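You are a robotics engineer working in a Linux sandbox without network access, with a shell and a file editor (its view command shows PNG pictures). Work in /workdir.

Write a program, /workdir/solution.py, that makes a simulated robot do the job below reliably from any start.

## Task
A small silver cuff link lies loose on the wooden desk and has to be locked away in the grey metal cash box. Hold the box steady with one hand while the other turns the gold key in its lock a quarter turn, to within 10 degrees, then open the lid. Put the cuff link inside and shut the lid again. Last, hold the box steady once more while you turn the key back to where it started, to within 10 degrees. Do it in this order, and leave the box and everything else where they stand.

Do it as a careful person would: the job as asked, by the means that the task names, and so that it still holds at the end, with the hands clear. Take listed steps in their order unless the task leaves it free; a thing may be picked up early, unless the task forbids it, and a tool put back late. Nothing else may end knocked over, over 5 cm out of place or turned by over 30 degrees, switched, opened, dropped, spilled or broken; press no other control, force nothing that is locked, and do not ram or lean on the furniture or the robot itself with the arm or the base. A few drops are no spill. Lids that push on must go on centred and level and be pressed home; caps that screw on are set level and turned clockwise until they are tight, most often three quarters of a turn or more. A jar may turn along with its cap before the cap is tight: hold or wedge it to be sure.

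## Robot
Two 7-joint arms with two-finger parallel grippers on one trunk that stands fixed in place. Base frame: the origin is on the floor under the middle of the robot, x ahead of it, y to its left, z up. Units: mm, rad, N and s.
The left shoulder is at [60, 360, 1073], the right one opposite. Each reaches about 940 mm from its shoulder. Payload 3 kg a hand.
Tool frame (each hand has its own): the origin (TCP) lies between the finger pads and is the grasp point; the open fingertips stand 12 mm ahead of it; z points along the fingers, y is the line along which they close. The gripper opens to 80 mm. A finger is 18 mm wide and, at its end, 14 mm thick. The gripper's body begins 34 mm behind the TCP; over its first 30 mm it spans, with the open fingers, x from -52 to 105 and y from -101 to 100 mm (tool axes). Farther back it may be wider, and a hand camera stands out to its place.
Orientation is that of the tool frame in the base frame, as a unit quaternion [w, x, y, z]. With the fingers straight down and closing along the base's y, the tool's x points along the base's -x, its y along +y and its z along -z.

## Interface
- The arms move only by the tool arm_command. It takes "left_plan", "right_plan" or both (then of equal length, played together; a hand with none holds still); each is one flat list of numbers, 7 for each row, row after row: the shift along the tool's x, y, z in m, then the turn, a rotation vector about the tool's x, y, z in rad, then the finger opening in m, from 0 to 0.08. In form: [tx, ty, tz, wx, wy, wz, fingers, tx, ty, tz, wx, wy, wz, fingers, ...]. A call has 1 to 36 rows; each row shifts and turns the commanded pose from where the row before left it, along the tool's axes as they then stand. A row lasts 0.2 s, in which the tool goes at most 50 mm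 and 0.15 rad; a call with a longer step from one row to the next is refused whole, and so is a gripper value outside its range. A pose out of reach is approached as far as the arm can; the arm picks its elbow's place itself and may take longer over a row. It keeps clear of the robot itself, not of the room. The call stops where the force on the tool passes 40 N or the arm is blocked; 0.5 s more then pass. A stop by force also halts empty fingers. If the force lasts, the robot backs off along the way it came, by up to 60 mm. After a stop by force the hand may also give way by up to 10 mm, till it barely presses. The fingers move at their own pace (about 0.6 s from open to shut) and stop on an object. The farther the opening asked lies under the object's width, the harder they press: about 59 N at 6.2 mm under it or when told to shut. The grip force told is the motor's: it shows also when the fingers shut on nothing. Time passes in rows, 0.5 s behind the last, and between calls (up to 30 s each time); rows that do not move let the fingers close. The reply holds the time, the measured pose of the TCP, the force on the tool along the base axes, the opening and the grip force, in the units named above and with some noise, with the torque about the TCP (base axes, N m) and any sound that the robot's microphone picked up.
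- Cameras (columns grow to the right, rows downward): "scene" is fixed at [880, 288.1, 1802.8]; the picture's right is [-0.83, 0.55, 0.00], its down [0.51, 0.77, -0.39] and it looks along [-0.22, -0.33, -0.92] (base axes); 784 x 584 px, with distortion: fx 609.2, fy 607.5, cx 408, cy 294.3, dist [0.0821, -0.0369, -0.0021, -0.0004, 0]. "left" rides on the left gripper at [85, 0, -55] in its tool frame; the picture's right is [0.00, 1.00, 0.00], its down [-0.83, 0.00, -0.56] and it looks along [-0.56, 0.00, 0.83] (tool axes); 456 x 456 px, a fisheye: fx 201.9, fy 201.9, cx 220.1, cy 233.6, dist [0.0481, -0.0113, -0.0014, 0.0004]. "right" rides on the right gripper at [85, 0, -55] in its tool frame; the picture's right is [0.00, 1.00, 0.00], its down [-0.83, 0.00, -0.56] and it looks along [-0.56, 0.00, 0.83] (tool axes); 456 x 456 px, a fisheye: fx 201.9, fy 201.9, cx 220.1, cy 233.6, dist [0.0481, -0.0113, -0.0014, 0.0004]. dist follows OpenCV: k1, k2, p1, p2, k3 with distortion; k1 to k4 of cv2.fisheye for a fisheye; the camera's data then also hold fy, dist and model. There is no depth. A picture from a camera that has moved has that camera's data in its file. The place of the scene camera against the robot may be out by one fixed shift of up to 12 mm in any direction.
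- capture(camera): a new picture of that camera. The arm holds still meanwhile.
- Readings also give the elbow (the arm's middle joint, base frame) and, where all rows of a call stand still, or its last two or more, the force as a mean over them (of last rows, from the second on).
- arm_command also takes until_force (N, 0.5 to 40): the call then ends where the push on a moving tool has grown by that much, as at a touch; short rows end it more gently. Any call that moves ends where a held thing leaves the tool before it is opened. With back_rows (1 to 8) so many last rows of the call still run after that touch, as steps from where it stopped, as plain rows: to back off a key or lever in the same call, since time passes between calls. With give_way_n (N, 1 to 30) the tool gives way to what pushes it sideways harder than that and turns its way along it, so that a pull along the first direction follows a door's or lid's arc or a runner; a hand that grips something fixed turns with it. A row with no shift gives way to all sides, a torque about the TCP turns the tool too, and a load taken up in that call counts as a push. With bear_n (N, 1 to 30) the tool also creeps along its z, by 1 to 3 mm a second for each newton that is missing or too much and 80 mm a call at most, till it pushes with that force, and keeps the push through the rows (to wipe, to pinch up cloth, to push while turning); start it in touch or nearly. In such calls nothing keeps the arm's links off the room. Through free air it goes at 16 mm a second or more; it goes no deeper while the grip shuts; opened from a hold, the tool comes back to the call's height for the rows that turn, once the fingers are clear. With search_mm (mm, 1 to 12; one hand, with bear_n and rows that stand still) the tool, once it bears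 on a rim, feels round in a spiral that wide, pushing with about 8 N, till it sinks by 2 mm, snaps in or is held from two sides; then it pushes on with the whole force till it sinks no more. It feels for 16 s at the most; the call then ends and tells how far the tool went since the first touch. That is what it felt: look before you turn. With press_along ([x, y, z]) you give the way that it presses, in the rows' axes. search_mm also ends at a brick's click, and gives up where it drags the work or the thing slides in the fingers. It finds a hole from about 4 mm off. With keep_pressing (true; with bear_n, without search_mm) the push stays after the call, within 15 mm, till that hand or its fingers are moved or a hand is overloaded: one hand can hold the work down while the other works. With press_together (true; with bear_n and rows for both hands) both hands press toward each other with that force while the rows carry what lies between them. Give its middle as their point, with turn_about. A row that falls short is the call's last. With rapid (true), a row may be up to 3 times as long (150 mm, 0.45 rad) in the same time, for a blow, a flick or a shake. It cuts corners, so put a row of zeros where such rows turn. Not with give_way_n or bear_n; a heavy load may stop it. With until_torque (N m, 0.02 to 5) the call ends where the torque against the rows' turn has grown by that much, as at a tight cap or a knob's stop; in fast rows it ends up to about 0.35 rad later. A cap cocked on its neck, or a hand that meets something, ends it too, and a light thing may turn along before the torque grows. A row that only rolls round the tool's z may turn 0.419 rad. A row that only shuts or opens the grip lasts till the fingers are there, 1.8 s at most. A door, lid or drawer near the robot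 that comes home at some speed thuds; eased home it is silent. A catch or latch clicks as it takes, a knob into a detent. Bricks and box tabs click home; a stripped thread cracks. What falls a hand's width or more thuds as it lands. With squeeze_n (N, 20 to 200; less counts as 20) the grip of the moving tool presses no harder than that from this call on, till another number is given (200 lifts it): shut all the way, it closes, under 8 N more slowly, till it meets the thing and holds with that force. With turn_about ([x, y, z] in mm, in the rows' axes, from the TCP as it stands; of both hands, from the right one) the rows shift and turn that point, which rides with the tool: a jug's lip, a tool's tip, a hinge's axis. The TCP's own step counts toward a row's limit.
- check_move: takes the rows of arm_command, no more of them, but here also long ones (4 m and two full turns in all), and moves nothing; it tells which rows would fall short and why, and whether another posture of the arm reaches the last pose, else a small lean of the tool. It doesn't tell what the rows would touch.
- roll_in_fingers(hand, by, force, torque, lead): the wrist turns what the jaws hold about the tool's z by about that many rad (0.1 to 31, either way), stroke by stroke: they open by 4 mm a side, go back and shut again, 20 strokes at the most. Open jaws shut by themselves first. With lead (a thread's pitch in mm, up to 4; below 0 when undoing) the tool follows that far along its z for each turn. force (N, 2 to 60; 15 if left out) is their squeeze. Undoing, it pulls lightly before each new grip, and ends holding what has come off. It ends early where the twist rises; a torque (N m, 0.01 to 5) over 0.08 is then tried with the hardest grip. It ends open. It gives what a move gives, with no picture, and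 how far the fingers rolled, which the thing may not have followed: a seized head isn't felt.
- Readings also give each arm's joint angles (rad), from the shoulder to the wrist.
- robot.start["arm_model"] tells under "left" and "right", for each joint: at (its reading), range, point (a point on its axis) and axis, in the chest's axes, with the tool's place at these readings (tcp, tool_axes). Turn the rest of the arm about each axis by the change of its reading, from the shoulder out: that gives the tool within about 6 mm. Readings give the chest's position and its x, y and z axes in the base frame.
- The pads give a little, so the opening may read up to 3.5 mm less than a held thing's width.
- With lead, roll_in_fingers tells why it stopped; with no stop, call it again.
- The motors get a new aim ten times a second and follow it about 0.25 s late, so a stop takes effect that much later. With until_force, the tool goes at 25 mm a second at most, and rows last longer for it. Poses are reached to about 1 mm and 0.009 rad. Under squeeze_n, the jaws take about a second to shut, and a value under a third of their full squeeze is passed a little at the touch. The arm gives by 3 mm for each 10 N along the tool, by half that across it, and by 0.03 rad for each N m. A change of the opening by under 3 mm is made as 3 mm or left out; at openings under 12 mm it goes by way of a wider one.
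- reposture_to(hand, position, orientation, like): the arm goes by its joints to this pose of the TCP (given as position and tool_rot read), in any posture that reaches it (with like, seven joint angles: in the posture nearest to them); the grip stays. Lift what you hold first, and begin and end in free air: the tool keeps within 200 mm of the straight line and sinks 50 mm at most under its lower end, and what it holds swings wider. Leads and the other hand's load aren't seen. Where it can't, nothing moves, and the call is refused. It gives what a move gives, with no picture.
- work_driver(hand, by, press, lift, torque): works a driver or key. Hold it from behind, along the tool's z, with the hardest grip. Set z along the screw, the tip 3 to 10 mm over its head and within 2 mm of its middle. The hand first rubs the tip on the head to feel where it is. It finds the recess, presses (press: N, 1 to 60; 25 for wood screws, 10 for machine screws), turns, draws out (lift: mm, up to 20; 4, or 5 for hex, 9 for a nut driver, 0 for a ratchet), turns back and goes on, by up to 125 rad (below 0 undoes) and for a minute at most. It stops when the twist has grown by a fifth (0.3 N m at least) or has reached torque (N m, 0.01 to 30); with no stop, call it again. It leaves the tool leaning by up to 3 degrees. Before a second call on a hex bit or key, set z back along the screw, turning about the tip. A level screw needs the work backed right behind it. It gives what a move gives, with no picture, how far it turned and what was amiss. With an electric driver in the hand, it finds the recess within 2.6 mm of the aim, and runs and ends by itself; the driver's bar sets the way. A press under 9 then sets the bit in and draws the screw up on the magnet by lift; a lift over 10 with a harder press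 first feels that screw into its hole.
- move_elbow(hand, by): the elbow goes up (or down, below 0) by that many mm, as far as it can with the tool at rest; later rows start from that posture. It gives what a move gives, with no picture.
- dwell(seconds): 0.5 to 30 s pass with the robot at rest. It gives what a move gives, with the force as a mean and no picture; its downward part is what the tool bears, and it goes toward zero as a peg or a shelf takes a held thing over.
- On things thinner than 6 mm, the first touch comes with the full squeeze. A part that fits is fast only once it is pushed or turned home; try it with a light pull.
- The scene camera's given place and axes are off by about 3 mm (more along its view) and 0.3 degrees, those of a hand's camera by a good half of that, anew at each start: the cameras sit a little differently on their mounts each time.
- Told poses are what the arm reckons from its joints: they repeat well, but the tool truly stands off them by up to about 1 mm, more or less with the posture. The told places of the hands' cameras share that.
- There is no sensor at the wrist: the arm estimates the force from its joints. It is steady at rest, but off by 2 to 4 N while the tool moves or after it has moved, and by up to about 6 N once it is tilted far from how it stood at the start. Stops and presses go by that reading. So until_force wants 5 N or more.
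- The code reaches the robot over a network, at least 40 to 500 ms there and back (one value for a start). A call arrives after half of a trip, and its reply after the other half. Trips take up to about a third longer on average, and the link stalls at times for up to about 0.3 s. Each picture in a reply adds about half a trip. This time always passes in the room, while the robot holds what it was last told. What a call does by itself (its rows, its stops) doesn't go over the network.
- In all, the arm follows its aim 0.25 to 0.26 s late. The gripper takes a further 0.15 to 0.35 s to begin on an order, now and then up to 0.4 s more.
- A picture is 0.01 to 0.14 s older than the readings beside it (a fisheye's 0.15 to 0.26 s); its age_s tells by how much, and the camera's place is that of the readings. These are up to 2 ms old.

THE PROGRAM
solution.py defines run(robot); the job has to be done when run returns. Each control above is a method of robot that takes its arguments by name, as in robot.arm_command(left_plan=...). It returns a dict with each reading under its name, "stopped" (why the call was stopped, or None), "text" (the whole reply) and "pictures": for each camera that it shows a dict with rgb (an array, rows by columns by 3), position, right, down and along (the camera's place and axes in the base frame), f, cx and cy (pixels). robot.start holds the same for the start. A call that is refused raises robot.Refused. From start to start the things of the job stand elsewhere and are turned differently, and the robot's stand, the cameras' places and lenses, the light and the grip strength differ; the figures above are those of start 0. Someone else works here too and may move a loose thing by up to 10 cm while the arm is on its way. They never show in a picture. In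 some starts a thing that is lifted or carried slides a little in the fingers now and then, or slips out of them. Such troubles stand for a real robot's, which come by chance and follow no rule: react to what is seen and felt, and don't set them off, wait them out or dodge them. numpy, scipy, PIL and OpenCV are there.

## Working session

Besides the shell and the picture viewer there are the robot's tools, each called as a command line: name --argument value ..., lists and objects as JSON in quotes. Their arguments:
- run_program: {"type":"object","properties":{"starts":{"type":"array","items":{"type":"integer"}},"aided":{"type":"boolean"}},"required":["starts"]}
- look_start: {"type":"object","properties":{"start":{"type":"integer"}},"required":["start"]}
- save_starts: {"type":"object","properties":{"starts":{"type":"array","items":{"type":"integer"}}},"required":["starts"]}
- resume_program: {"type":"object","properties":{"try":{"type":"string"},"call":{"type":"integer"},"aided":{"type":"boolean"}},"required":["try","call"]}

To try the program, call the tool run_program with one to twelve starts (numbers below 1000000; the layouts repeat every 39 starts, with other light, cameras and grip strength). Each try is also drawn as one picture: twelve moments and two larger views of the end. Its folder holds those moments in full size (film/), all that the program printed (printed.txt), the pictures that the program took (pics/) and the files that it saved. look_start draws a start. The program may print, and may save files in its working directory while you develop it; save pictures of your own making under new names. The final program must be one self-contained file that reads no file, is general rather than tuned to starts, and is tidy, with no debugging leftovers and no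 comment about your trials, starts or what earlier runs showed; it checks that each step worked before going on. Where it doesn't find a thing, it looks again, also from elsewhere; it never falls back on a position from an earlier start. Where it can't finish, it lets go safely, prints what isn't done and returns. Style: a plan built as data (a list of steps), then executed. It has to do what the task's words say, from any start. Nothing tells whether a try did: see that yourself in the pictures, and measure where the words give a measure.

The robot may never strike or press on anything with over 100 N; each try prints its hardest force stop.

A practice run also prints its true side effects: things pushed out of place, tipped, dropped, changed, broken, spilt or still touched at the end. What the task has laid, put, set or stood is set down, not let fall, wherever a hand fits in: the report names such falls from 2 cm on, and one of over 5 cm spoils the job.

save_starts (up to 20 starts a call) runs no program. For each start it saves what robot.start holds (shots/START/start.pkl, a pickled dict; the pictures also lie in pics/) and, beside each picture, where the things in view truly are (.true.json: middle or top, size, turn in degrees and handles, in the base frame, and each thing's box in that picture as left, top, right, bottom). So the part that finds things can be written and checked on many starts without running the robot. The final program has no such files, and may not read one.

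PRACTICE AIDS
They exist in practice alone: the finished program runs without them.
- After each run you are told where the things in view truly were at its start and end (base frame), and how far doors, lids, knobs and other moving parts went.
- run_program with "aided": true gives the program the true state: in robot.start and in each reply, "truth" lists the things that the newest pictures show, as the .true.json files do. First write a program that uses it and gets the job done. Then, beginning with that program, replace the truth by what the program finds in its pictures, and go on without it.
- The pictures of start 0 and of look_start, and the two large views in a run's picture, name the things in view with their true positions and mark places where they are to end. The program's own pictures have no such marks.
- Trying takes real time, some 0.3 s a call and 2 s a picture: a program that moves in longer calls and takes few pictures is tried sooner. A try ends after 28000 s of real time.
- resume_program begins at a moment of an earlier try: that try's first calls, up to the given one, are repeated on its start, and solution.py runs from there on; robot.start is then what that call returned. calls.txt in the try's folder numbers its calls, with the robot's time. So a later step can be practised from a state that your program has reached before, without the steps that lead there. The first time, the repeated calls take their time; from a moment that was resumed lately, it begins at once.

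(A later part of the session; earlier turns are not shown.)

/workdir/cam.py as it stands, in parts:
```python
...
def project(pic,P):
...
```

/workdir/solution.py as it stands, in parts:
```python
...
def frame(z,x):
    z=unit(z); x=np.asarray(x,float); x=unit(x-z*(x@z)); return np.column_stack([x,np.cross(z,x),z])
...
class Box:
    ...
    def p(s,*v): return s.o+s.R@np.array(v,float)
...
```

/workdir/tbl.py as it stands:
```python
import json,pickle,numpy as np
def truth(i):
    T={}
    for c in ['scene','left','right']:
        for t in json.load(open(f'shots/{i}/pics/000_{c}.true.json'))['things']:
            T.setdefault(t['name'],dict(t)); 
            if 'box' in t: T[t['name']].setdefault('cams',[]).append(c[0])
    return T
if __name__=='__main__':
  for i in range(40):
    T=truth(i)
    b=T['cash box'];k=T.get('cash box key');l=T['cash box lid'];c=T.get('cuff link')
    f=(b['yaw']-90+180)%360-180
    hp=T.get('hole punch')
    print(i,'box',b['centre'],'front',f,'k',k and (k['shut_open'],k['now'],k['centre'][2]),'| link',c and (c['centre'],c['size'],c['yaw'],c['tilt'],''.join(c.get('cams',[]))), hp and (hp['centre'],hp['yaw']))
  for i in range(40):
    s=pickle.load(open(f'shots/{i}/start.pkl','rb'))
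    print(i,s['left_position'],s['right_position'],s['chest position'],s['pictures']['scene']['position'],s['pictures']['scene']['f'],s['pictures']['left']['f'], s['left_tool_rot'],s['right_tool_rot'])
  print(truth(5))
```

View /workdir/v/a.jpg

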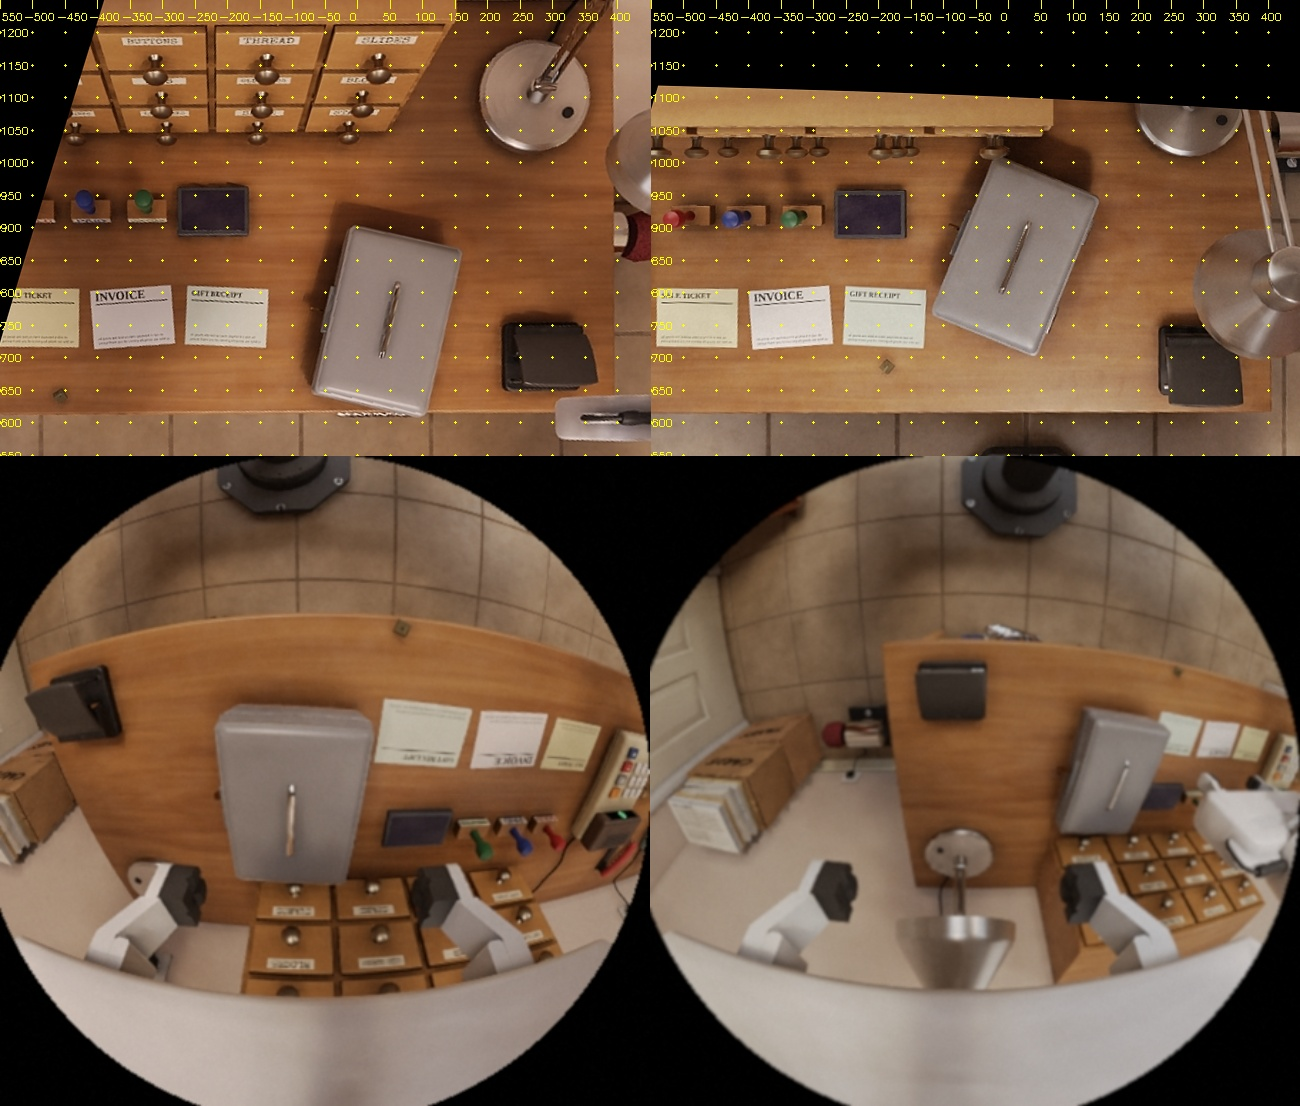

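```bash
cd /workdir
mkdir -p src; cat > src/a_geom.py <<'E'
import itertools

import cv2
import numpy as np
from scipy import ndimage, optimize
from scipy.spatial.transform import Rotation

HANDS = ("left", "right")
EX, EY, EZ = np.eye(3)


# ---------------------------------------------------------------- geometry

def unit(v):
    v = np.asarray(v, float)
    return v / np.linalg.norm(v, axis=-1, keepdims=True)


def turn(axis, degrees):
    """Rotation matrix about an axis."""
    return Rotation.from_rotvec(unit(axis) * np.radians(degrees)).as_matrix()


def pose(position=(0, 0, 0), axes=np.eye(3)):
    """A 4 x 4 pose."""
    out = np.eye(4)
    out[:3, :3], out[:3, 3] = axes, position
    return out


def pointing(z, x):
    """Axes with the given z, and with x as near to the given one as may be."""
    z = unit(z)
    x = unit(x - z * np.dot(x, z))
    return np.column_stack([x, np.cross(z, x), z])


def shifted(frame, by):
    return pose(frame[:3, 3] + by, frame[:3, :3])


def carry(frame, points):
    """Points of a frame, told in its parent's axes."""
    return np.asarray(points, float) @ frame[:3, :3].T + frame[:3, 3]


def inverse(frame):
    return pose(-frame[:3, :3].T @ frame[:3, 3], frame[:3, :3].T)


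def between(a, b, step, radians):
    """Poses from a (left out) to b, at most a step and an angle apart."""
    shift = b[:3, 3] - a[:3, 3]
    spin = Rotation.from_matrix(a[:3, :3].T @ b[:3, :3]).as_rotvec()
    n = max(1, int(np.ceil(max(np.linalg.norm(shift) / step, np.linalg.norm(spin) / radians))))
    return [pose(a[:3, 3] + shift * k, a[:3, :3] @ Rotation.from_rotvec(spin * k).as_matrix())
            for k in np.arange(1, n + 1) / n]


def along(poses, step, radians):
    """The same for a whole path."""
    return [p for a, b in zip(poses, poses[1:]) for p in between(a, b, step, radians)]


def block(frame, low, high, rounding=0.0):
    """A solid: a cuboid with rounded edges, between two corners given in a frame."""
    low, high = np.asarray(low, float), np.asarray(high, float)
    return carry(frame, (low + high) / 2), frame[:3, :3], (high - low) / 2 - rounding, rounding


def ball(centre, radius):
    return np.asarray(centre, float), np.eye(3), np.zeros(3), radius


def distance(points, solids):
    """Signed distance from each point to the nearest solid."""
    points = np.asarray(points, np.float32)
    flat = points.reshape(-1, 3).T
    best = np.full(flat.shape[1], 1e4, np.float32)
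    for centre, axes, half, rounding in solids:
        d = np.abs(np.float32(axes.T) @ flat - np.float32(axes.T @ centre)[:, None]) - np.float32(half)[:, None]
        inside = np.minimum(d.max(0), 0)
        np.maximum(d, 0, out=d)
        np.minimum(best, np.sqrt((d * d).sum(0)) + inside - np.float32(rounding), out=best)
    return best.reshape(points.shape[:-1])
E
cat > src/b_robot.py <<'E'


# ---------------------------------------------------------------- the robot's body

FINGER_TIP = 12.0       # the fingers end this far ahead of the TCP
FINGER_THICK = 14.0
FINGER_WIDE = 18.0
WIDE_OPEN = 80.0
LENS = np.array([85.0, 0.0, -55.0])
LENS_AXES = np.array([[0, 1, 0], [-0.827, 0, -0.562], [-0.562, 0, 0.827]]).T


def outline(corners, step):
    """Points along a closed polygon."""
    corners = np.asarray(corners, float)
    return np.vstack([np.linspace(a, b, int(np.linalg.norm(b - a) / step) + 1, endpoint=False)
                      for a, b in zip(corners, np.roll(corners, -1, 0))])


def ring(x0, x1, y0, y1, z, step):
    return outline([(x0, y0, z), (x1, y0, z), (x1, y1, z), (x0, y1, z)], step)


PALM = np.vstack([
    ring(-17, 17, -94, 94, -34, 14), ring(-20, 20, -101, 101, -44, 20), ring(-26, 26, -102, 102, -62, 30),
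    ring(-32, 32, -104, 104, -85, 30), ring(-28, 28, -104, 104, -118, 45),
    ring(-52, -27, -17, 17, -43, 14), ring(-52, -27, -17, 17, -78, 26),
    outline([(92, -18, -45), (106, -18, -57), (106, 18, -57), (92, 18, -45)], 14),
    ring(72, 94, -18, 18, -76, 25), [(73, -18, -56), (73, 18, -56), (55, 0, -74)]])
FINGER = np.vstack([ring(-9, 9, 0, 14, 12, 5), ring(-9, 9, 0, 14, 4, 10), ring(-9, 9, 0, 14, -4, 10),
                    ring(-10, 10, 12, 20, -13, 11), ring(-11, 11, 10, 26, -22, 12)])


def finger_points(opening):
    one = FINGER + EY * opening / 2
    return np.vstack([one, one * [1, -1, 1]])


def hand_points(opening):
    return np.vstack([finger_points(opening), PALM])


def hand_solids(tool):
    return [block(tool, (-11, -66, -34), (11, 66, 12)), block(tool, (-32, -104, -118), (32, 104, -34), 8),
            block(tool, (-52, -18, -90), (106, 18, -43))]


class Arm:
    """Kinematics of one arm, for many postures at once."""

    STRAIGHT = 0.62     # the elbow is kept bent by at least this much
    EASY = np.array([0.3, 0.5, 0.0, 1.5, 0.0, 0.9, -0.8])
    STIFF = np.array([0.5, 0.3, 1.0, 0.0, 0.6, 0.3, 0.05])
    RADII = np.array([80, 78, 68, 62, 58, 56, 58, 58, 52, 52, 52, 50, 30])

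    def __init__(self, start, hand):
        model = start["arm_model"][hand]
        chest = pose(start["chest position"], np.array(start["chest axes"], float).T)
        self.at = np.array(model["at"], float)
        self.axes = unit(np.array(model["axis"], float) @ chest[:3, :3].T)
        self.points = carry(chest, model["point"])
        self.tool = chest @ pose(model["tcp"], np.array(model["tool_axes"], float).T)
        self.low, self.high = np.array(model["range"], float).T
        self.low[3] = self.STRAIGHT
        self.shoulder = self.points[0]
        elbow, wrist = self.points[3], self.points[4]
        forearm = unit(self.axes[4] * np.sign(self.axes[4] @ (wrist - elbow)))
        cheek = -self.axes[5] if hand == "left" else self.axes[5]
        # balls that cover the arm: (the joint that carries the ball, its centre)
        self.balls = [(2, (self.points[2] + self.shoulder) / 2), (3, elbow), (3, wrist - 330 * forearm),
                      (4, wrist - 240 * forearm), (4, wrist - 160 * forearm + 45 * cheek),
                      (4, wrist - 80 * forearm + 75 * cheek), (4, wrist + 75 * cheek), (5, wrist)]
        self.balls += [(6, carry(self.tool, (0, 0, z))) for z in (-140, -185, -225, -255)]
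        self.balls += [(6, carry(self.tool, (-48, -48, -130)))]

    def chain(self, q):
        """Each joint's motion from the model's posture: rotations and shifts, summed from the shoulder out."""
        spin, shift, out = np.eye(3), np.zeros(3), []
        for i, angle in enumerate((q - self.at).T):
            k = np.cross(np.eye(3), self.axes[i])
            r = np.eye(3) + np.sin(angle)[:, None, None] * k + (1 - np.cos(angle))[:, None, None] * (k @ k)
            shift = shift + (spin @ (self.points[i] - r @ self.points[i])[..., None])[..., 0]
            spin = spin @ r
            out.append((spin, shift))
        return out

    def forward(self, q):
        """Tool positions, tool axes and Jacobians (m and rad)."""
        chain = self.chain(q)
        spin, shift = chain[-1]
        tcp = spin @ self.tool[:3, 3] + shift
        axes = np.stack([s @ a for (s, _), a in zip(chain, self.axes)], 1)
        points = np.stack([s @ p + t for (s, t), p in zip(chain, self.points)], 1)
        jacobian = np.concatenate([np.cross(axes, (tcp[:, None] - points) / 1000), axes], 2)
        return tcp, spin @ self.tool[:3, :3], jacobian.transpose(0, 2, 1)

    def centres(self, q):
        chain = self.chain(q)
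        return np.stack([chain[j][0] @ p + chain[j][1] for j, p in self.balls], 1)

    def solids(self, q, tool):
        return [ball(c, r) for c, r in zip(self.centres(np.array([q]))[0], self.RADII)] + hand_solids(tool)

    def descend(self, goals, q, rounds, ease):
        """Damped least squares toward the goals; returns the postures and whether each got there."""
        low, high = self.low + 0.06, self.high - 0.06
        weight = np.array([1, 1, 1, 0.3, 0.3, 0.3])
        for i in range(rounds + 1):
            tcp, axes, jacobian = self.forward(q)
            spin = Rotation.from_matrix(goals[:, :3, :3] @ axes.transpose(0, 2, 1)).as_rotvec()
            error = np.hstack([(goals[:, :3, 3] - tcp) / 1000, spin]) * weight
            if i == rounds:
                return q, np.linalg.norm(error, axis=1) < 1e-3
            jacobian = jacobian * weight[:, None]
            push = (jacobian.transpose(0, 2, 1) @ error[..., None])[..., 0]
            free = ~(((q <= low) & (push < 0)) | ((q >= high) & (push > 0)))
            jacobian = jacobian * free[:, None, :]
            pull = self.STIFF * (self.EASY - q) + 3 * (np.clip(q, low + 0.4, high - 0.4) - q)
            pull = pull * free * (ease if i < rounds - 6 else 0)
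            error = error - (jacobian @ pull[..., None])[..., 0]
            gram = jacobian @ jacobian.transpose(0, 2, 1) + 1e-4 * np.eye(6)
            step = pull + (jacobian.transpose(0, 2, 1) @ np.linalg.solve(gram, error[..., None]))[..., 0]
            q = np.clip(q + step / np.maximum(1, np.abs(step).max(1, keepdims=True) / 0.4), low, high)

    def strain(self, q):
        """How awkward postures are: far from the easy one, near a joint's end, or stretched out."""
        room = np.minimum(q - self.low, self.high - q)
        return 0.1 * (self.STIFF * (q - self.EASY) ** 2).sum(-1) + 10 * (np.maximum(0.4 - room, 0) ** 2).sum(-1)

    def in_reach(self, goals):
        """A quick test that rules out poses whose wrist would be too far from the shoulder."""
        centre = carry(inverse(self.tool), self.points[4])
        offset = self.shoulder - goals[..., :3, 3] - goals[..., :3, 2] * centre[2]
        axial = (offset * goals[..., :3, 2]).sum(-1)
        radial = np.sqrt(np.maximum((offset ** 2).sum(-1) - axial ** 2, 0)) - np.hypot(*centre[:2])
        longest = np.linalg.norm(np.diff(self.points[[0, 3, 4]], axis=0), axis=1).sum()
        return np.hypot(axial, radial) < longest - 2

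    def solve(self, goals):
        """The easiest posture for each goal, and whether there is one."""
        seeds = np.tile(self.EASY, (3, 1))
        seeds[:, 6] += [-2.0, 0.0, 2.0]
        q, ok = self.descend(np.repeat(goals, 3, 0), np.tile(seeds, (len(goals), 1)), 30, 0.2)
        pick = np.where(ok, self.strain(q), np.inf).reshape(-1, 3).argmin(1) + 3 * np.arange(len(goals))
        return q[pick], ok[pick]

    def follow(self, paths, q):
        """Postures along paths (path, pose) when each begins in posture q, and whether the whole path is reached."""
        out, good = [], np.ones(len(paths), bool)
        for k in range(paths.shape[1]):
            q, ok = self.descend(paths[:, k], q, 6, 0)
            out.append(q)
            good &= ok
        return np.stack(out, 1), good
E
cat > dev.py <<'E'
import glob,pickle,numpy as np,types,sys,time
def load(parts=None):
    m=types.ModuleType('sol'); sys.modules['sol']=m
    for f in sorted(glob.glob('/workdir/src/*.py')):
        if parts is None or f.split('/')[-1][0] in parts: exec(compile(open(f).read(),f,'exec'),m.__dict__)
    return m
from tbl import truth
def start(i): return pickle.load(open(f'/workdir/shots/{i}/start.pkl','rb'))
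def true_box(S,i):
    b=truth(i)['cash box']; return S.pose([*b['centre'][:2],760],S.turn(S.EZ,b['yaw']-90))
E
cat > m4.py <<'E'
from dev import *; from cam import project; import cv2
S=load()
ims=[]
for i in (7,3,13,25):
    st=start(i); p=st['pictures']['scene']; im=np.ascontiguousarray(p['rgb'][:,:,::-1])
    for h in S.HANDS:
        A=S.Arm(st,h); c=A.centres(np.array([st[h+'_joint angles']]))[0]
        for ci,r in zip(c,A.RADII):
            d=(ci-p['position']); z=d@p['along']
            if z<100 or np.linalg.norm(d)>1.5*z: continue
            u=project(p,ci); cv2.circle(im,(int(u[0]),int(u[1])),int(r*p['f']/z),(0,255,0),1)
        for u in project(p,S.carry(A.tool,S.hand_points(80))): cv2.circle(im,(int(u[0]),int(u[1])),1,(0,0,255),-1)
    ims.append(cv2.resize(im,None,fx=.8,fy=.8,interpolation=cv2.INTER_AREA))
cv2.imwrite('v/a.jpg',np.vstack([np.hstack(ims[:2]),np.hstack(ims[2:])]))
E
python3 m4.py
```

```text
(no output)
```

View /workdir/v/a.jpg

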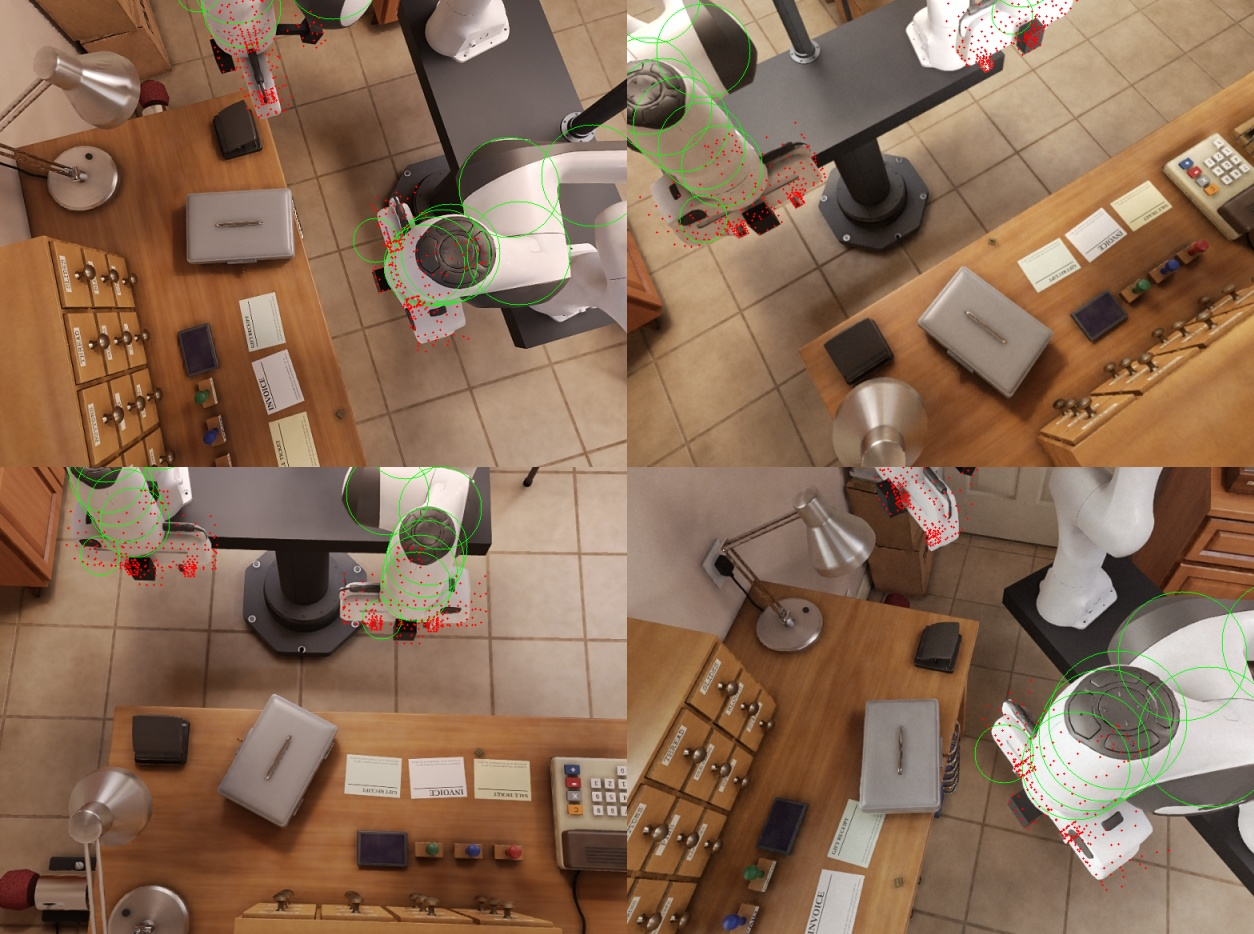

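```bash
cd /workdir; ls; cat src/a_geom.py; cat src/b_robot.py; cat dev.py
```

```text
base.py
cam.py
dev.py
m1.py
m2.py
m3.py
m4.py
pics
proto.py
runs
shots
solution.py
src
start0
tbl.py
v
import itertools

import cv2
import numpy as np
from scipy import ndimage, optimize
from scipy.spatial.transform import Rotation

HANDS = ("left", "right")
EX, EY, EZ = np.eye(3)


# ---------------------------------------------------------------- geometry

def unit(v):
    v = np.asarray(v, float)
    return v / np.linalg.norm(v, axis=-1, keepdims=True)


def turn(axis, degrees):
    """Rotation matrix about an axis."""
    return Rotation.from_rotvec(unit(axis) * np.radians(degrees)).as_matrix()


def pose(position=(0, 0, 0), axes=np.eye(3)):
    """A 4 x 4 pose."""
    out = np.eye(4)
    out[:3, :3], out[:3, 3] = axes, position
    return out


def pointing(z, x):
    """Axes with the given z, and with x as near to the given one as may be."""
    z = unit(z)
    x = unit(x - z * np.dot(x, z))
    return np.column_stack([x, np.cross(z, x), z])


def shifted(frame, by):
    return pose(frame[:3, 3] + by, frame[:3, :3])


def carry(frame, points):
    """Points of a frame, told in its parent's axes."""
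    return np.asarray(points, float) @ frame[:3, :3].T + frame[:3, 3]


def inverse(frame):
    return pose(-frame[:3, :3].T @ frame[:3, 3], frame[:3, :3].T)


def between(a, b, step, radians):
    """Poses from a (left out) to b, at most a step and an angle apart."""
    shift = b[:3, 3] - a[:3, 3]
    spin = Rotation.from_matrix(a[:3, :3].T @ b[:3, :3]).as_rotvec()
    n = max(1, int(np.ceil(max(np.linalg.norm(shift) / step, np.linalg.norm(spin) / radians))))
    return [pose(a[:3, 3] + shift * k, a[:3, :3] @ Rotation.from_rotvec(spin * k).as_matrix())
            for k in np.arange(1, n + 1) / n]


def along(poses, step, radians):
    """The same for a whole path."""
    return [p for a, b in zip(poses, poses[1:]) for p in between(a, b, step, radians)]


def block(frame, low, high, rounding=0.0):
    """A solid: a cuboid with rounded edges, between two corners given in a frame."""
    low, high = np.asarray(low, float), np.asarray(high, float)
    return carry(frame, (low + high) / 2), frame[:3, :3], (high - low) / 2 - rounding, rounding


def ball(centre, radius):
    return np.asarray(centre, float), np.eye(3), np.zeros(3), radius


def distance(points, solids):
    """Signed distance from each point to the nearest solid."""
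    points = np.asarray(points, np.float32)
    flat = points.reshape(-1, 3).T
    best = np.full(flat.shape[1], 1e4, np.float32)
    for centre, axes, half, rounding in solids:
        d = np.abs(np.float32(axes.T) @ flat - np.float32(axes.T @ centre)[:, None]) - np.float32(half)[:, None]
        inside = np.minimum(d.max(0), 0)
        np.maximum(d, 0, out=d)
        np.minimum(best, np.sqrt((d * d).sum(0)) + inside - np.float32(rounding), out=best)
    return best.reshape(points.shape[:-1])


# ---------------------------------------------------------------- the robot's body

FINGER_TIP = 12.0       # the fingers end this far ahead of the TCP
FINGER_THICK = 14.0
FINGER_WIDE = 18.0
WIDE_OPEN = 80.0
LENS = np.array([85.0, 0.0, -55.0])
LENS_AXES = np.array([[0, 1, 0], [-0.827, 0, -0.562], [-0.562, 0, 0.827]]).T


def outline(corners, step):
    """Points along a closed polygon."""
    corners = np.asarray(corners, float)
    return np.vstack([np.linspace(a, b, int(np.linalg.norm(b - a) / step) + 1, endpoint=False)
                      for a, b in zip(corners, np.roll(corners, -1, 0))])


def ring(x0, x1, y0, y1, z, step):
    return outline([(x0, y0, z), (x1, y0, z), (x1, y1, z), (x0, y1, z)], step)


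PALM = np.vstack([
    ring(-17, 17, -94, 94, -34, 14), ring(-20, 20, -101, 101, -44, 20), ring(-26, 26, -102, 102, -62, 30),
    ring(-32, 32, -104, 104, -85, 30), ring(-28, 28, -104, 104, -118, 45),
    ring(-52, -27, -17, 17, -43, 14), ring(-52, -27, -17, 17, -78, 26),
    outline([(92, -18, -45), (106, -18, -57), (106, 18, -57), (92, 18, -45)], 14),
    ring(72, 94, -18, 18, -76, 25), [(73, -18, -56), (73, 18, -56), (55, 0, -74)]])
FINGER = np.vstack([ring(-9, 9, 0, 14, 12, 5), ring(-9, 9, 0, 14, 4, 10), ring(-9, 9, 0, 14, -4, 10),
                    ring(-10, 10, 12, 20, -13, 11), ring(-11, 11, 10, 26, -22, 12)])


def finger_points(opening):
    one = FINGER + EY * opening / 2
    return np.vstack([one, one * [1, -1, 1]])


def hand_points(opening):
    return np.vstack([finger_points(opening), PALM])


def hand_solids(tool):
    return [block(tool, (-11, -66, -34), (11, 66, 12)), block(tool, (-32, -104, -118), (32, 104, -34), 8),
            block(tool, (-52, -18, -90), (106, 18, -43))]


class Arm:
    """Kinematics of one arm, for many postures at once."""

    STRAIGHT = 0.62     # the elbow is kept bent by at least this much
    EASY = np.array([0.3, 0.5, 0.0, 1.5, 0.0, 0.9, -0.8])
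    STIFF = np.array([0.5, 0.3, 1.0, 0.0, 0.6, 0.3, 0.05])
    RADII = np.array([80, 78, 68, 62, 58, 56, 58, 58, 52, 52, 52, 50, 30])

    def __init__(self, start, hand):
        model = start["arm_model"][hand]
        chest = pose(start["chest position"], np.array(start["chest axes"], float).T)
        self.at = np.array(model["at"], float)
        self.axes = unit(np.array(model["axis"], float) @ chest[:3, :3].T)
        self.points = carry(chest, model["point"])
        self.tool = chest @ pose(model["tcp"], np.array(model["tool_axes"], float).T)
        self.low, self.high = np.array(model["range"], float).T
        self.low[3] = self.STRAIGHT
        self.shoulder = self.points[0]
        elbow, wrist = self.points[3], self.points[4]
        forearm = unit(self.axes[4] * np.sign(self.axes[4] @ (wrist - elbow)))
        cheek = -self.axes[5] if hand == "left" else self.axes[5]
        # balls that cover the arm: (the joint that carries the ball, its centre)
        self.balls = [(2, (self.points[2] + self.shoulder) / 2), (3, elbow), (3, wrist - 330 * forearm),
                      (4, wrist - 240 * forearm), (4, wrist - 160 * forearm + 45 * cheek),
                      (4, wrist - 80 * forearm + 75 * cheek), (4, wrist + 75 * cheek), (5, wrist)]
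        self.balls += [(6, carry(self.tool, (0, 0, z))) for z in (-140, -185, -225, -255)]
        self.balls += [(6, carry(self.tool, (-48, -48, -130)))]

    def chain(self, q):
        """Each joint's motion from the model's posture: rotations and shifts, summed from the shoulder out."""
        spin, shift, out = np.eye(3), np.zeros(3), []
        for i, angle in enumerate((q - self.at).T):
            k = np.cross(np.eye(3), self.axes[i])
            r = np.eye(3) + np.sin(angle)[:, None, None] * k + (1 - np.cos(angle))[:, None, None] * (k @ k)
            shift = shift + (spin @ (self.points[i] - r @ self.points[i])[..., None])[..., 0]
            spin = spin @ r
            out.append((spin, shift))
        return out

    def forward(self, q):
        """Tool positions, tool axes and Jacobians (m and rad)."""
        chain = self.chain(q)
        spin, shift = chain[-1]
        tcp = spin @ self.tool[:3, 3] + shift
        axes = np.stack([s @ a for (s, _), a in zip(chain, self.axes)], 1)
        points = np.stack([s @ p + t for (s, t), p in zip(chain, self.points)], 1)
        jacobian = np.concatenate([np.cross(axes, (tcp[:, None] - points) / 1000), axes], 2)
        return tcp, spin @ self.tool[:3, :3], jacobian.transpose(0, 2, 1)

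    def centres(self, q):
        chain = self.chain(q)
        return np.stack([chain[j][0] @ p + chain[j][1] for j, p in self.balls], 1)

    def solids(self, q, tool):
        return [ball(c, r) for c, r in zip(self.centres(np.array([q]))[0], self.RADII)] + hand_solids(tool)

    def descend(self, goals, q, rounds, ease):
        """Damped least squares toward the goals; returns the postures and whether each got there."""
        low, high = self.low + 0.06, self.high - 0.06
        weight = np.array([1, 1, 1, 0.3, 0.3, 0.3])
        for i in range(rounds + 1):
            tcp, axes, jacobian = self.forward(q)
            spin = Rotation.from_matrix(goals[:, :3, :3] @ axes.transpose(0, 2, 1)).as_rotvec()
            error = np.hstack([(goals[:, :3, 3] - tcp) / 1000, spin]) * weight
            if i == rounds:
                return q, np.linalg.norm(error, axis=1) < 1e-3
            jacobian = jacobian * weight[:, None]
            push = (jacobian.transpose(0, 2, 1) @ error[..., None])[..., 0]
            free = ~(((q <= low) & (push < 0)) | ((q >= high) & (push > 0)))
            jacobian = jacobian * free[:, None, :]
            pull = self.STIFF * (self.EASY - q) + 3 * (np.clip(q, low + 0.4, high - 0.4) - q)
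            pull = pull * free * (ease if i < rounds - 6 else 0)
            error = error - (jacobian @ pull[..., None])[..., 0]
            gram = jacobian @ jacobian.transpose(0, 2, 1) + 1e-4 * np.eye(6)
            step = pull + (jacobian.transpose(0, 2, 1) @ np.linalg.solve(gram, error[..., None]))[..., 0]
            q = np.clip(q + step / np.maximum(1, np.abs(step).max(1, keepdims=True) / 0.4), low, high)

    def strain(self, q):
        """How awkward postures are: far from the easy one, near a joint's end, or stretched out."""
        room = np.minimum(q - self.low, self.high - q)
        return 0.1 * (self.STIFF * (q - self.EASY) ** 2).sum(-1) + 10 * (np.maximum(0.4 - room, 0) ** 2).sum(-1)

    def in_reach(self, goals):
        """A quick test that rules out poses whose wrist would be too far from the shoulder."""
        centre = carry(inverse(self.tool), self.points[4])
        offset = self.shoulder - goals[..., :3, 3] - goals[..., :3, 2] * centre[2]
        axial = (offset * goals[..., :3, 2]).sum(-1)
        radial = np.sqrt(np.maximum((offset ** 2).sum(-1) - axial ** 2, 0)) - np.hypot(*centre[:2])
        longest = np.linalg.norm(np.diff(self.points[[0, 3, 4]], axis=0), axis=1).sum()
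        return np.hypot(axial, radial) < longest - 2

    def solve(self, goals):
        """The easiest posture for each goal, and whether there is one."""
        seeds = np.tile(self.EASY, (3, 1))
        seeds[:, 6] += [-2.0, 0.0, 2.0]
        q, ok = self.descend(np.repeat(goals, 3, 0), np.tile(seeds, (len(goals), 1)), 30, 0.2)
        pick = np.where(ok, self.strain(q), np.inf).reshape(-1, 3).argmin(1) + 3 * np.arange(len(goals))
        return q[pick], ok[pick]

    def follow(self, paths, q):
        """Postures along paths (path, pose) when each begins in posture q, and whether the whole path is reached."""
        out, good = [], np.ones(len(paths), bool)
        for k in range(paths.shape[1]):
            q, ok = self.descend(paths[:, k], q, 6, 0)
            out.append(q)
            good &= ok
        return np.stack(out, 1), good
import glob,pickle,numpy as np,types,sys,time
def load(parts=None):
    m=types.ModuleType('sol'); sys.modules['sol']=m
    for f in sorted(glob.glob('/workdir/src/*.py')):
        if parts is None or f.split('/')[-1][0] in parts: exec(compile(open(f).read(),f,'exec'),m.__dict__)
    return m
from tbl import truth
def start(i): return pickle.load(open(f'/workdir/shots/{i}/start.pkl','rb'))
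def true_box(S,i):
    b=truth(i)['cash box']; return S.pose([*b['centre'][:2],760],S.turn(S.EZ,b['yaw']-90))
```

```bash
cd /workdir; cat base.py; cat proto.py; cat cam.py; cat tbl.py; nproc; free -g; ls runs
```

```text
import numpy as np, cv2, pickle
from scipy.spatial.transform import Rotation as Rot
UP=np.array([0,0,1.])
def unit(v): v=np.asarray(v,float); return v/np.linalg.norm(v)
def rot(axis,ang): return Rot.from_rotvec(unit(axis)*ang).as_matrix()
def qmat(q): return Rot.from_quat([q[1],q[2],q[3],q[0]]).as_matrix()
def frame(z,x):
    z=unit(z); x=np.asarray(x,float); x=unit(x-z*(x@z)); return np.column_stack([x,np.cross(z,x),z])
class Bot:
    def __init__(s,robot):
        s.r=robot; s.last=robot.start; s.grip={h:min(80,robot.start[h+'_grip_width']) for h in('left','right')}; s.n=0; s.shots=[]
    def pose(s,h): return np.array(s.last[h+'_position'],float),qmat(s.last[h+'_tool_rot'])
    def rows(s,h,poses,step=40,turn=.13,grip=None):
        p,R=s.pose(h); out=[]
        if grip is not None: s.grip[h]=grip
        for q,S in poses:
            w=Rot.from_matrix(R.T@S).as_rotvec()
            n=max(1,int(np.ceil(max(np.linalg.norm(q-p)/step,np.linalg.norm(w)/turn))))
            d=(q-p)/n
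            for i in range(n):
                out.append([*(R.T@d/1000),*(w/n),s.grip[h]/1000]); R=R@Rot.from_rotvec(w/n).as_matrix()
            p=np.array(q,float)
        return out
    def go(s,h,poses,step=40,turn=.13,grip=None,**kw):
        rows=s.rows(h,poses,step,turn,grip)
        for i in range(0,len(rows),36):
            s.last=s.r.arm_command(**{h+'_plan':[float(x) for r in rows[i:i+36] for x in r]},**kw)
            if s.last['stopped']: (None if 'as was asked' in s.last['stopped'] else print('STOP',s.last['stopped'][:100])); break
        p,R=s.pose(h)
        if np.linalg.norm(p-poses[-1][0])>8 and not s.last['stopped']: print(h,'err',np.round(p-poses[-1][0],1))
        return s.last
    def snap(s,c,tag=''):
        r=s.r.capture(camera=c); p=r['pictures'][c]
        s.shots.append(dict(tag=tag,cam=c,pic=p,truth=r.get('truth'),read={k:v for k,v in s.last.items() if k!='pictures'}))
        pickle.dump(s.shots,open('shots.pkl','wb'))
        return r
def tr(r):
    T={t['name']:t for t in r.get('truth',[])}
    return {n[-3:]:T[n].get('now',T[n]['centre']) for n in('cash box','cash box key','cash box lid') if n in T}
class Box:
    def __init__(s,T):
        T={t['name']:t for t in T}; b=T['cash box']; a=np.radians(b['yaw']-90)
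        s.o=np.array(b['centre'])-[0,0,26.4]; s.R=rot(UP,a); s.link=np.array(T['cuff link']['centre']) if 'cuff link' in T else None
    def p(s,*v): return s.o+s.R@np.array(v,float)
    def f(s,z,x): return s.R@frame(z,x)
    def loc(s,p): return np.round(s.R.T@(np.array(p)-s.o),1)
def run(robot):
    b=Bot(robot); B=Box(robot.start['truth'])
    def show(h,r,tag=''):
        print(tag,B.loc(r[h+'_position']),'F',np.round(B.R.T@r[h+'_contact_force'],1),'T',np.round(B.R.T@r[h+'_ft_torque'],2),'w',r[h+'_grip_width'],*list(tr(r).values())[1:],*[l for l in r['text'].split('\n') if 'ound' in l])
    h='right'
    def at(ph,X=103):
        return B.p(X,0,33),B.R@rot([-1,0,0],np.radians(ph))@frame([-1,0,0],UP)
    p,R=at(0,160); q=Rot.from_matrix(R).as_quat()
    b.go(h,[(np.array([470,-60,1000.]),frame(-UP,[-1,0,0]))],grip=20)
    b.last=robot.reposture_to(hand=h,position=list(p),orientation=[q[3],*q[:3]]); print(b.last['text'][:60],b.last[h+'_joint angles'])
    b.go(h,[at(0,120)],step=10);r=b.go(h,[at(0)],step=5); r=b.go(h,[at(0)],grip=0); r=b.go(h,[at(0)]); show(h,r)
    out=[]
    for d in [6]*15+[3,-6,-6,-6,-6,6,6,6,6]:
        r=b.last=robot.arm_command(right_plan=[0,0,0,0,0,np.radians(d)/3,0]*3)
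        out.append(f"{tr(r)['key']:.0f}:{(B.R.T@r[h+'_ft_torque'])[0]:.2f}"+('S' if 'ound' in r['text'] else ''))
    print(*out); show(h,r)
    r=b.go(h,[b.pose(h)],grip=20); b.go(h,[at(90,170)],step=10)
    if robot.start['left_position'][0]!=478.1: return
    H='left'
    def lid(a,back=0): 
        A=rot([0,-1,0],np.radians(a)); hinge=np.array([-88,0,54.])
        return B.p(*(hinge+A@(np.array([0,0,85+12.+back])-hinge))),B.R@A@frame(-UP,[0,-1,0])
    b.go(h,[(b.pose(h)[0]+[0,-300,100],b.pose(h)[1])])
    b.go(H,[lid(0,60)],grip=30); b.go(H,[lid(0)],step=10); r=b.go(H,[lid(0)],grip=0); show(H,r,'grip')
    for a in (2,4,8,15,25):
        r=b.go(H,[lid(a)],step=3,turn=.04); show(H,r,f'a{a}')
    r=b.go(H,[lid(25)],grip=30); show(H,r,'open')
    r=robot.dwell(seconds=2); show(H,r,'dw')
import numpy as np, cv2
def project(pic,P):
    P=np.asarray(P,float); d=P-pic['position']
    x=d@pic['right']; y=d@pic['down']; z=d@pic['along']; k=pic['dist']
    if pic['model']=='fisheye':
        r=np.hypot(x,y)+1e-9; t=np.arctan2(r,z); t2=t*t
        g=t*(1+t2*(k[0]+t2*(k[1]+t2*(k[2]+t2*k[3]))))/r; u=x*g; v=y*g
    else:
        x=x/z;y=y/z;r2=x*x+y*y;g=1+r2*(k[0]+r2*(k[1]+r2*k[4]))
        u=x*g+2*k[2]*x*y+k[3]*(r2+2*x*x); v=y*g+k[2]*(r2+2*y*y)+2*k[3]*x*y
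    return np.stack([pic['cx']+pic['f']*u,pic['cy']+pic['fy']*v],-1)
def ray(pic,uv):
    uv=np.asarray(uv,float).reshape(-1,1,2); K=np.array([[pic['f'],0,pic['cx']],[0,pic['fy'],pic['cy']],[0,0,1]])
    if pic['model']=='fisheye': n=cv2.fisheye.undistortPoints(uv,K,np.array(pic['dist'],float))
    else: n=cv2.undistortPoints(uv,K,np.array(pic['dist'],float))
    n=n.reshape(-1,2); d=n[:,:1]*pic['right']+n[:,1:]*pic['down']+pic['along']
    return d/np.linalg.norm(d,axis=1,keepdims=True)
def rectify(pic,o,ex,ey,xr,yr,s):
    X,Y=np.meshgrid(np.arange(xr[0],xr[1],1/s),np.arange(yr[1],yr[0],-1/s))
    uv=project(pic,o+X[...,None]*ex+Y[...,None]*ey).astype(np.float32)
    return cv2.remap(pic['rgb'],uv[...,0],uv[...,1],cv2.INTER_CUBIC)
def grid(im,xr,yr,s,step=10):
    im=np.ascontiguousarray(im[:,:,::-1])
    for x in range(int(np.ceil(xr[0]/step))*step,int(xr[1]),step):
        u=int((x-xr[0])*s); cv2.line(im,(u,0),(u,8),(0,255,255),1); cv2.putText(im,str(x),(u-8,20),0,.35,(0,255,255),1)
        for y in range(int(np.ceil(yr[0]/step))*step,int(yr[1]),step): cv2.circle(im,(u,int((yr[1]-y)*s)),1,(0,255,255),-1)
    for y in range(int(np.ceil(yr[0]/step))*step,int(yr[1]),step):
        v=int((yr[1]-y)*s); cv2.putText(im,str(y),(0,v+4),0,.35,(0,255,255),1)
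    return im
import json,pickle,numpy as np
def truth(i):
    T={}
    for c in ['scene','left','right']:
        for t in json.load(open(f'shots/{i}/pics/000_{c}.true.json'))['things']:
            T.setdefault(t['name'],dict(t)); 
            if 'box' in t: T[t['name']].setdefault('cams',[]).append(c[0])
    return T
if __name__=='__main__':
  for i in range(40):
    T=truth(i)
    b=T['cash box'];k=T.get('cash box key');l=T['cash box lid'];c=T.get('cuff link')
    f=(b['yaw']-90+180)%360-180
    hp=T.get('hole punch')
    print(i,'box',b['centre'],'front',f,'k',k and (k['shut_open'],k['now'],k['centre'][2]),'| link',c and (c['centre'],c['size'],c['yaw'],c['tilt'],''.join(c.get('cams',[]))), hp and (hp['centre'],hp['yaw']))
  for i in range(40):
    s=pickle.load(open(f'shots/{i}/start.pkl','rb'))
    print(i,s['left_position'],s['right_position'],s['chest position'],s['pictures']['scene']['position'],s['pictures']['scene']['f'],s['pictures']['left']['f'], s['left_tool_rot'],s['right_tool_rot'])
  print(truth(5))
2
               total        used        free      shared  buff/cache   available
Mem:               3           0           3           0           0           3
Swap:              0           0           0
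003_start4
004_start2
005_start32
006_start32
007_start32
008_start12
009_start32
010_start4
010_start43
010_start82
```

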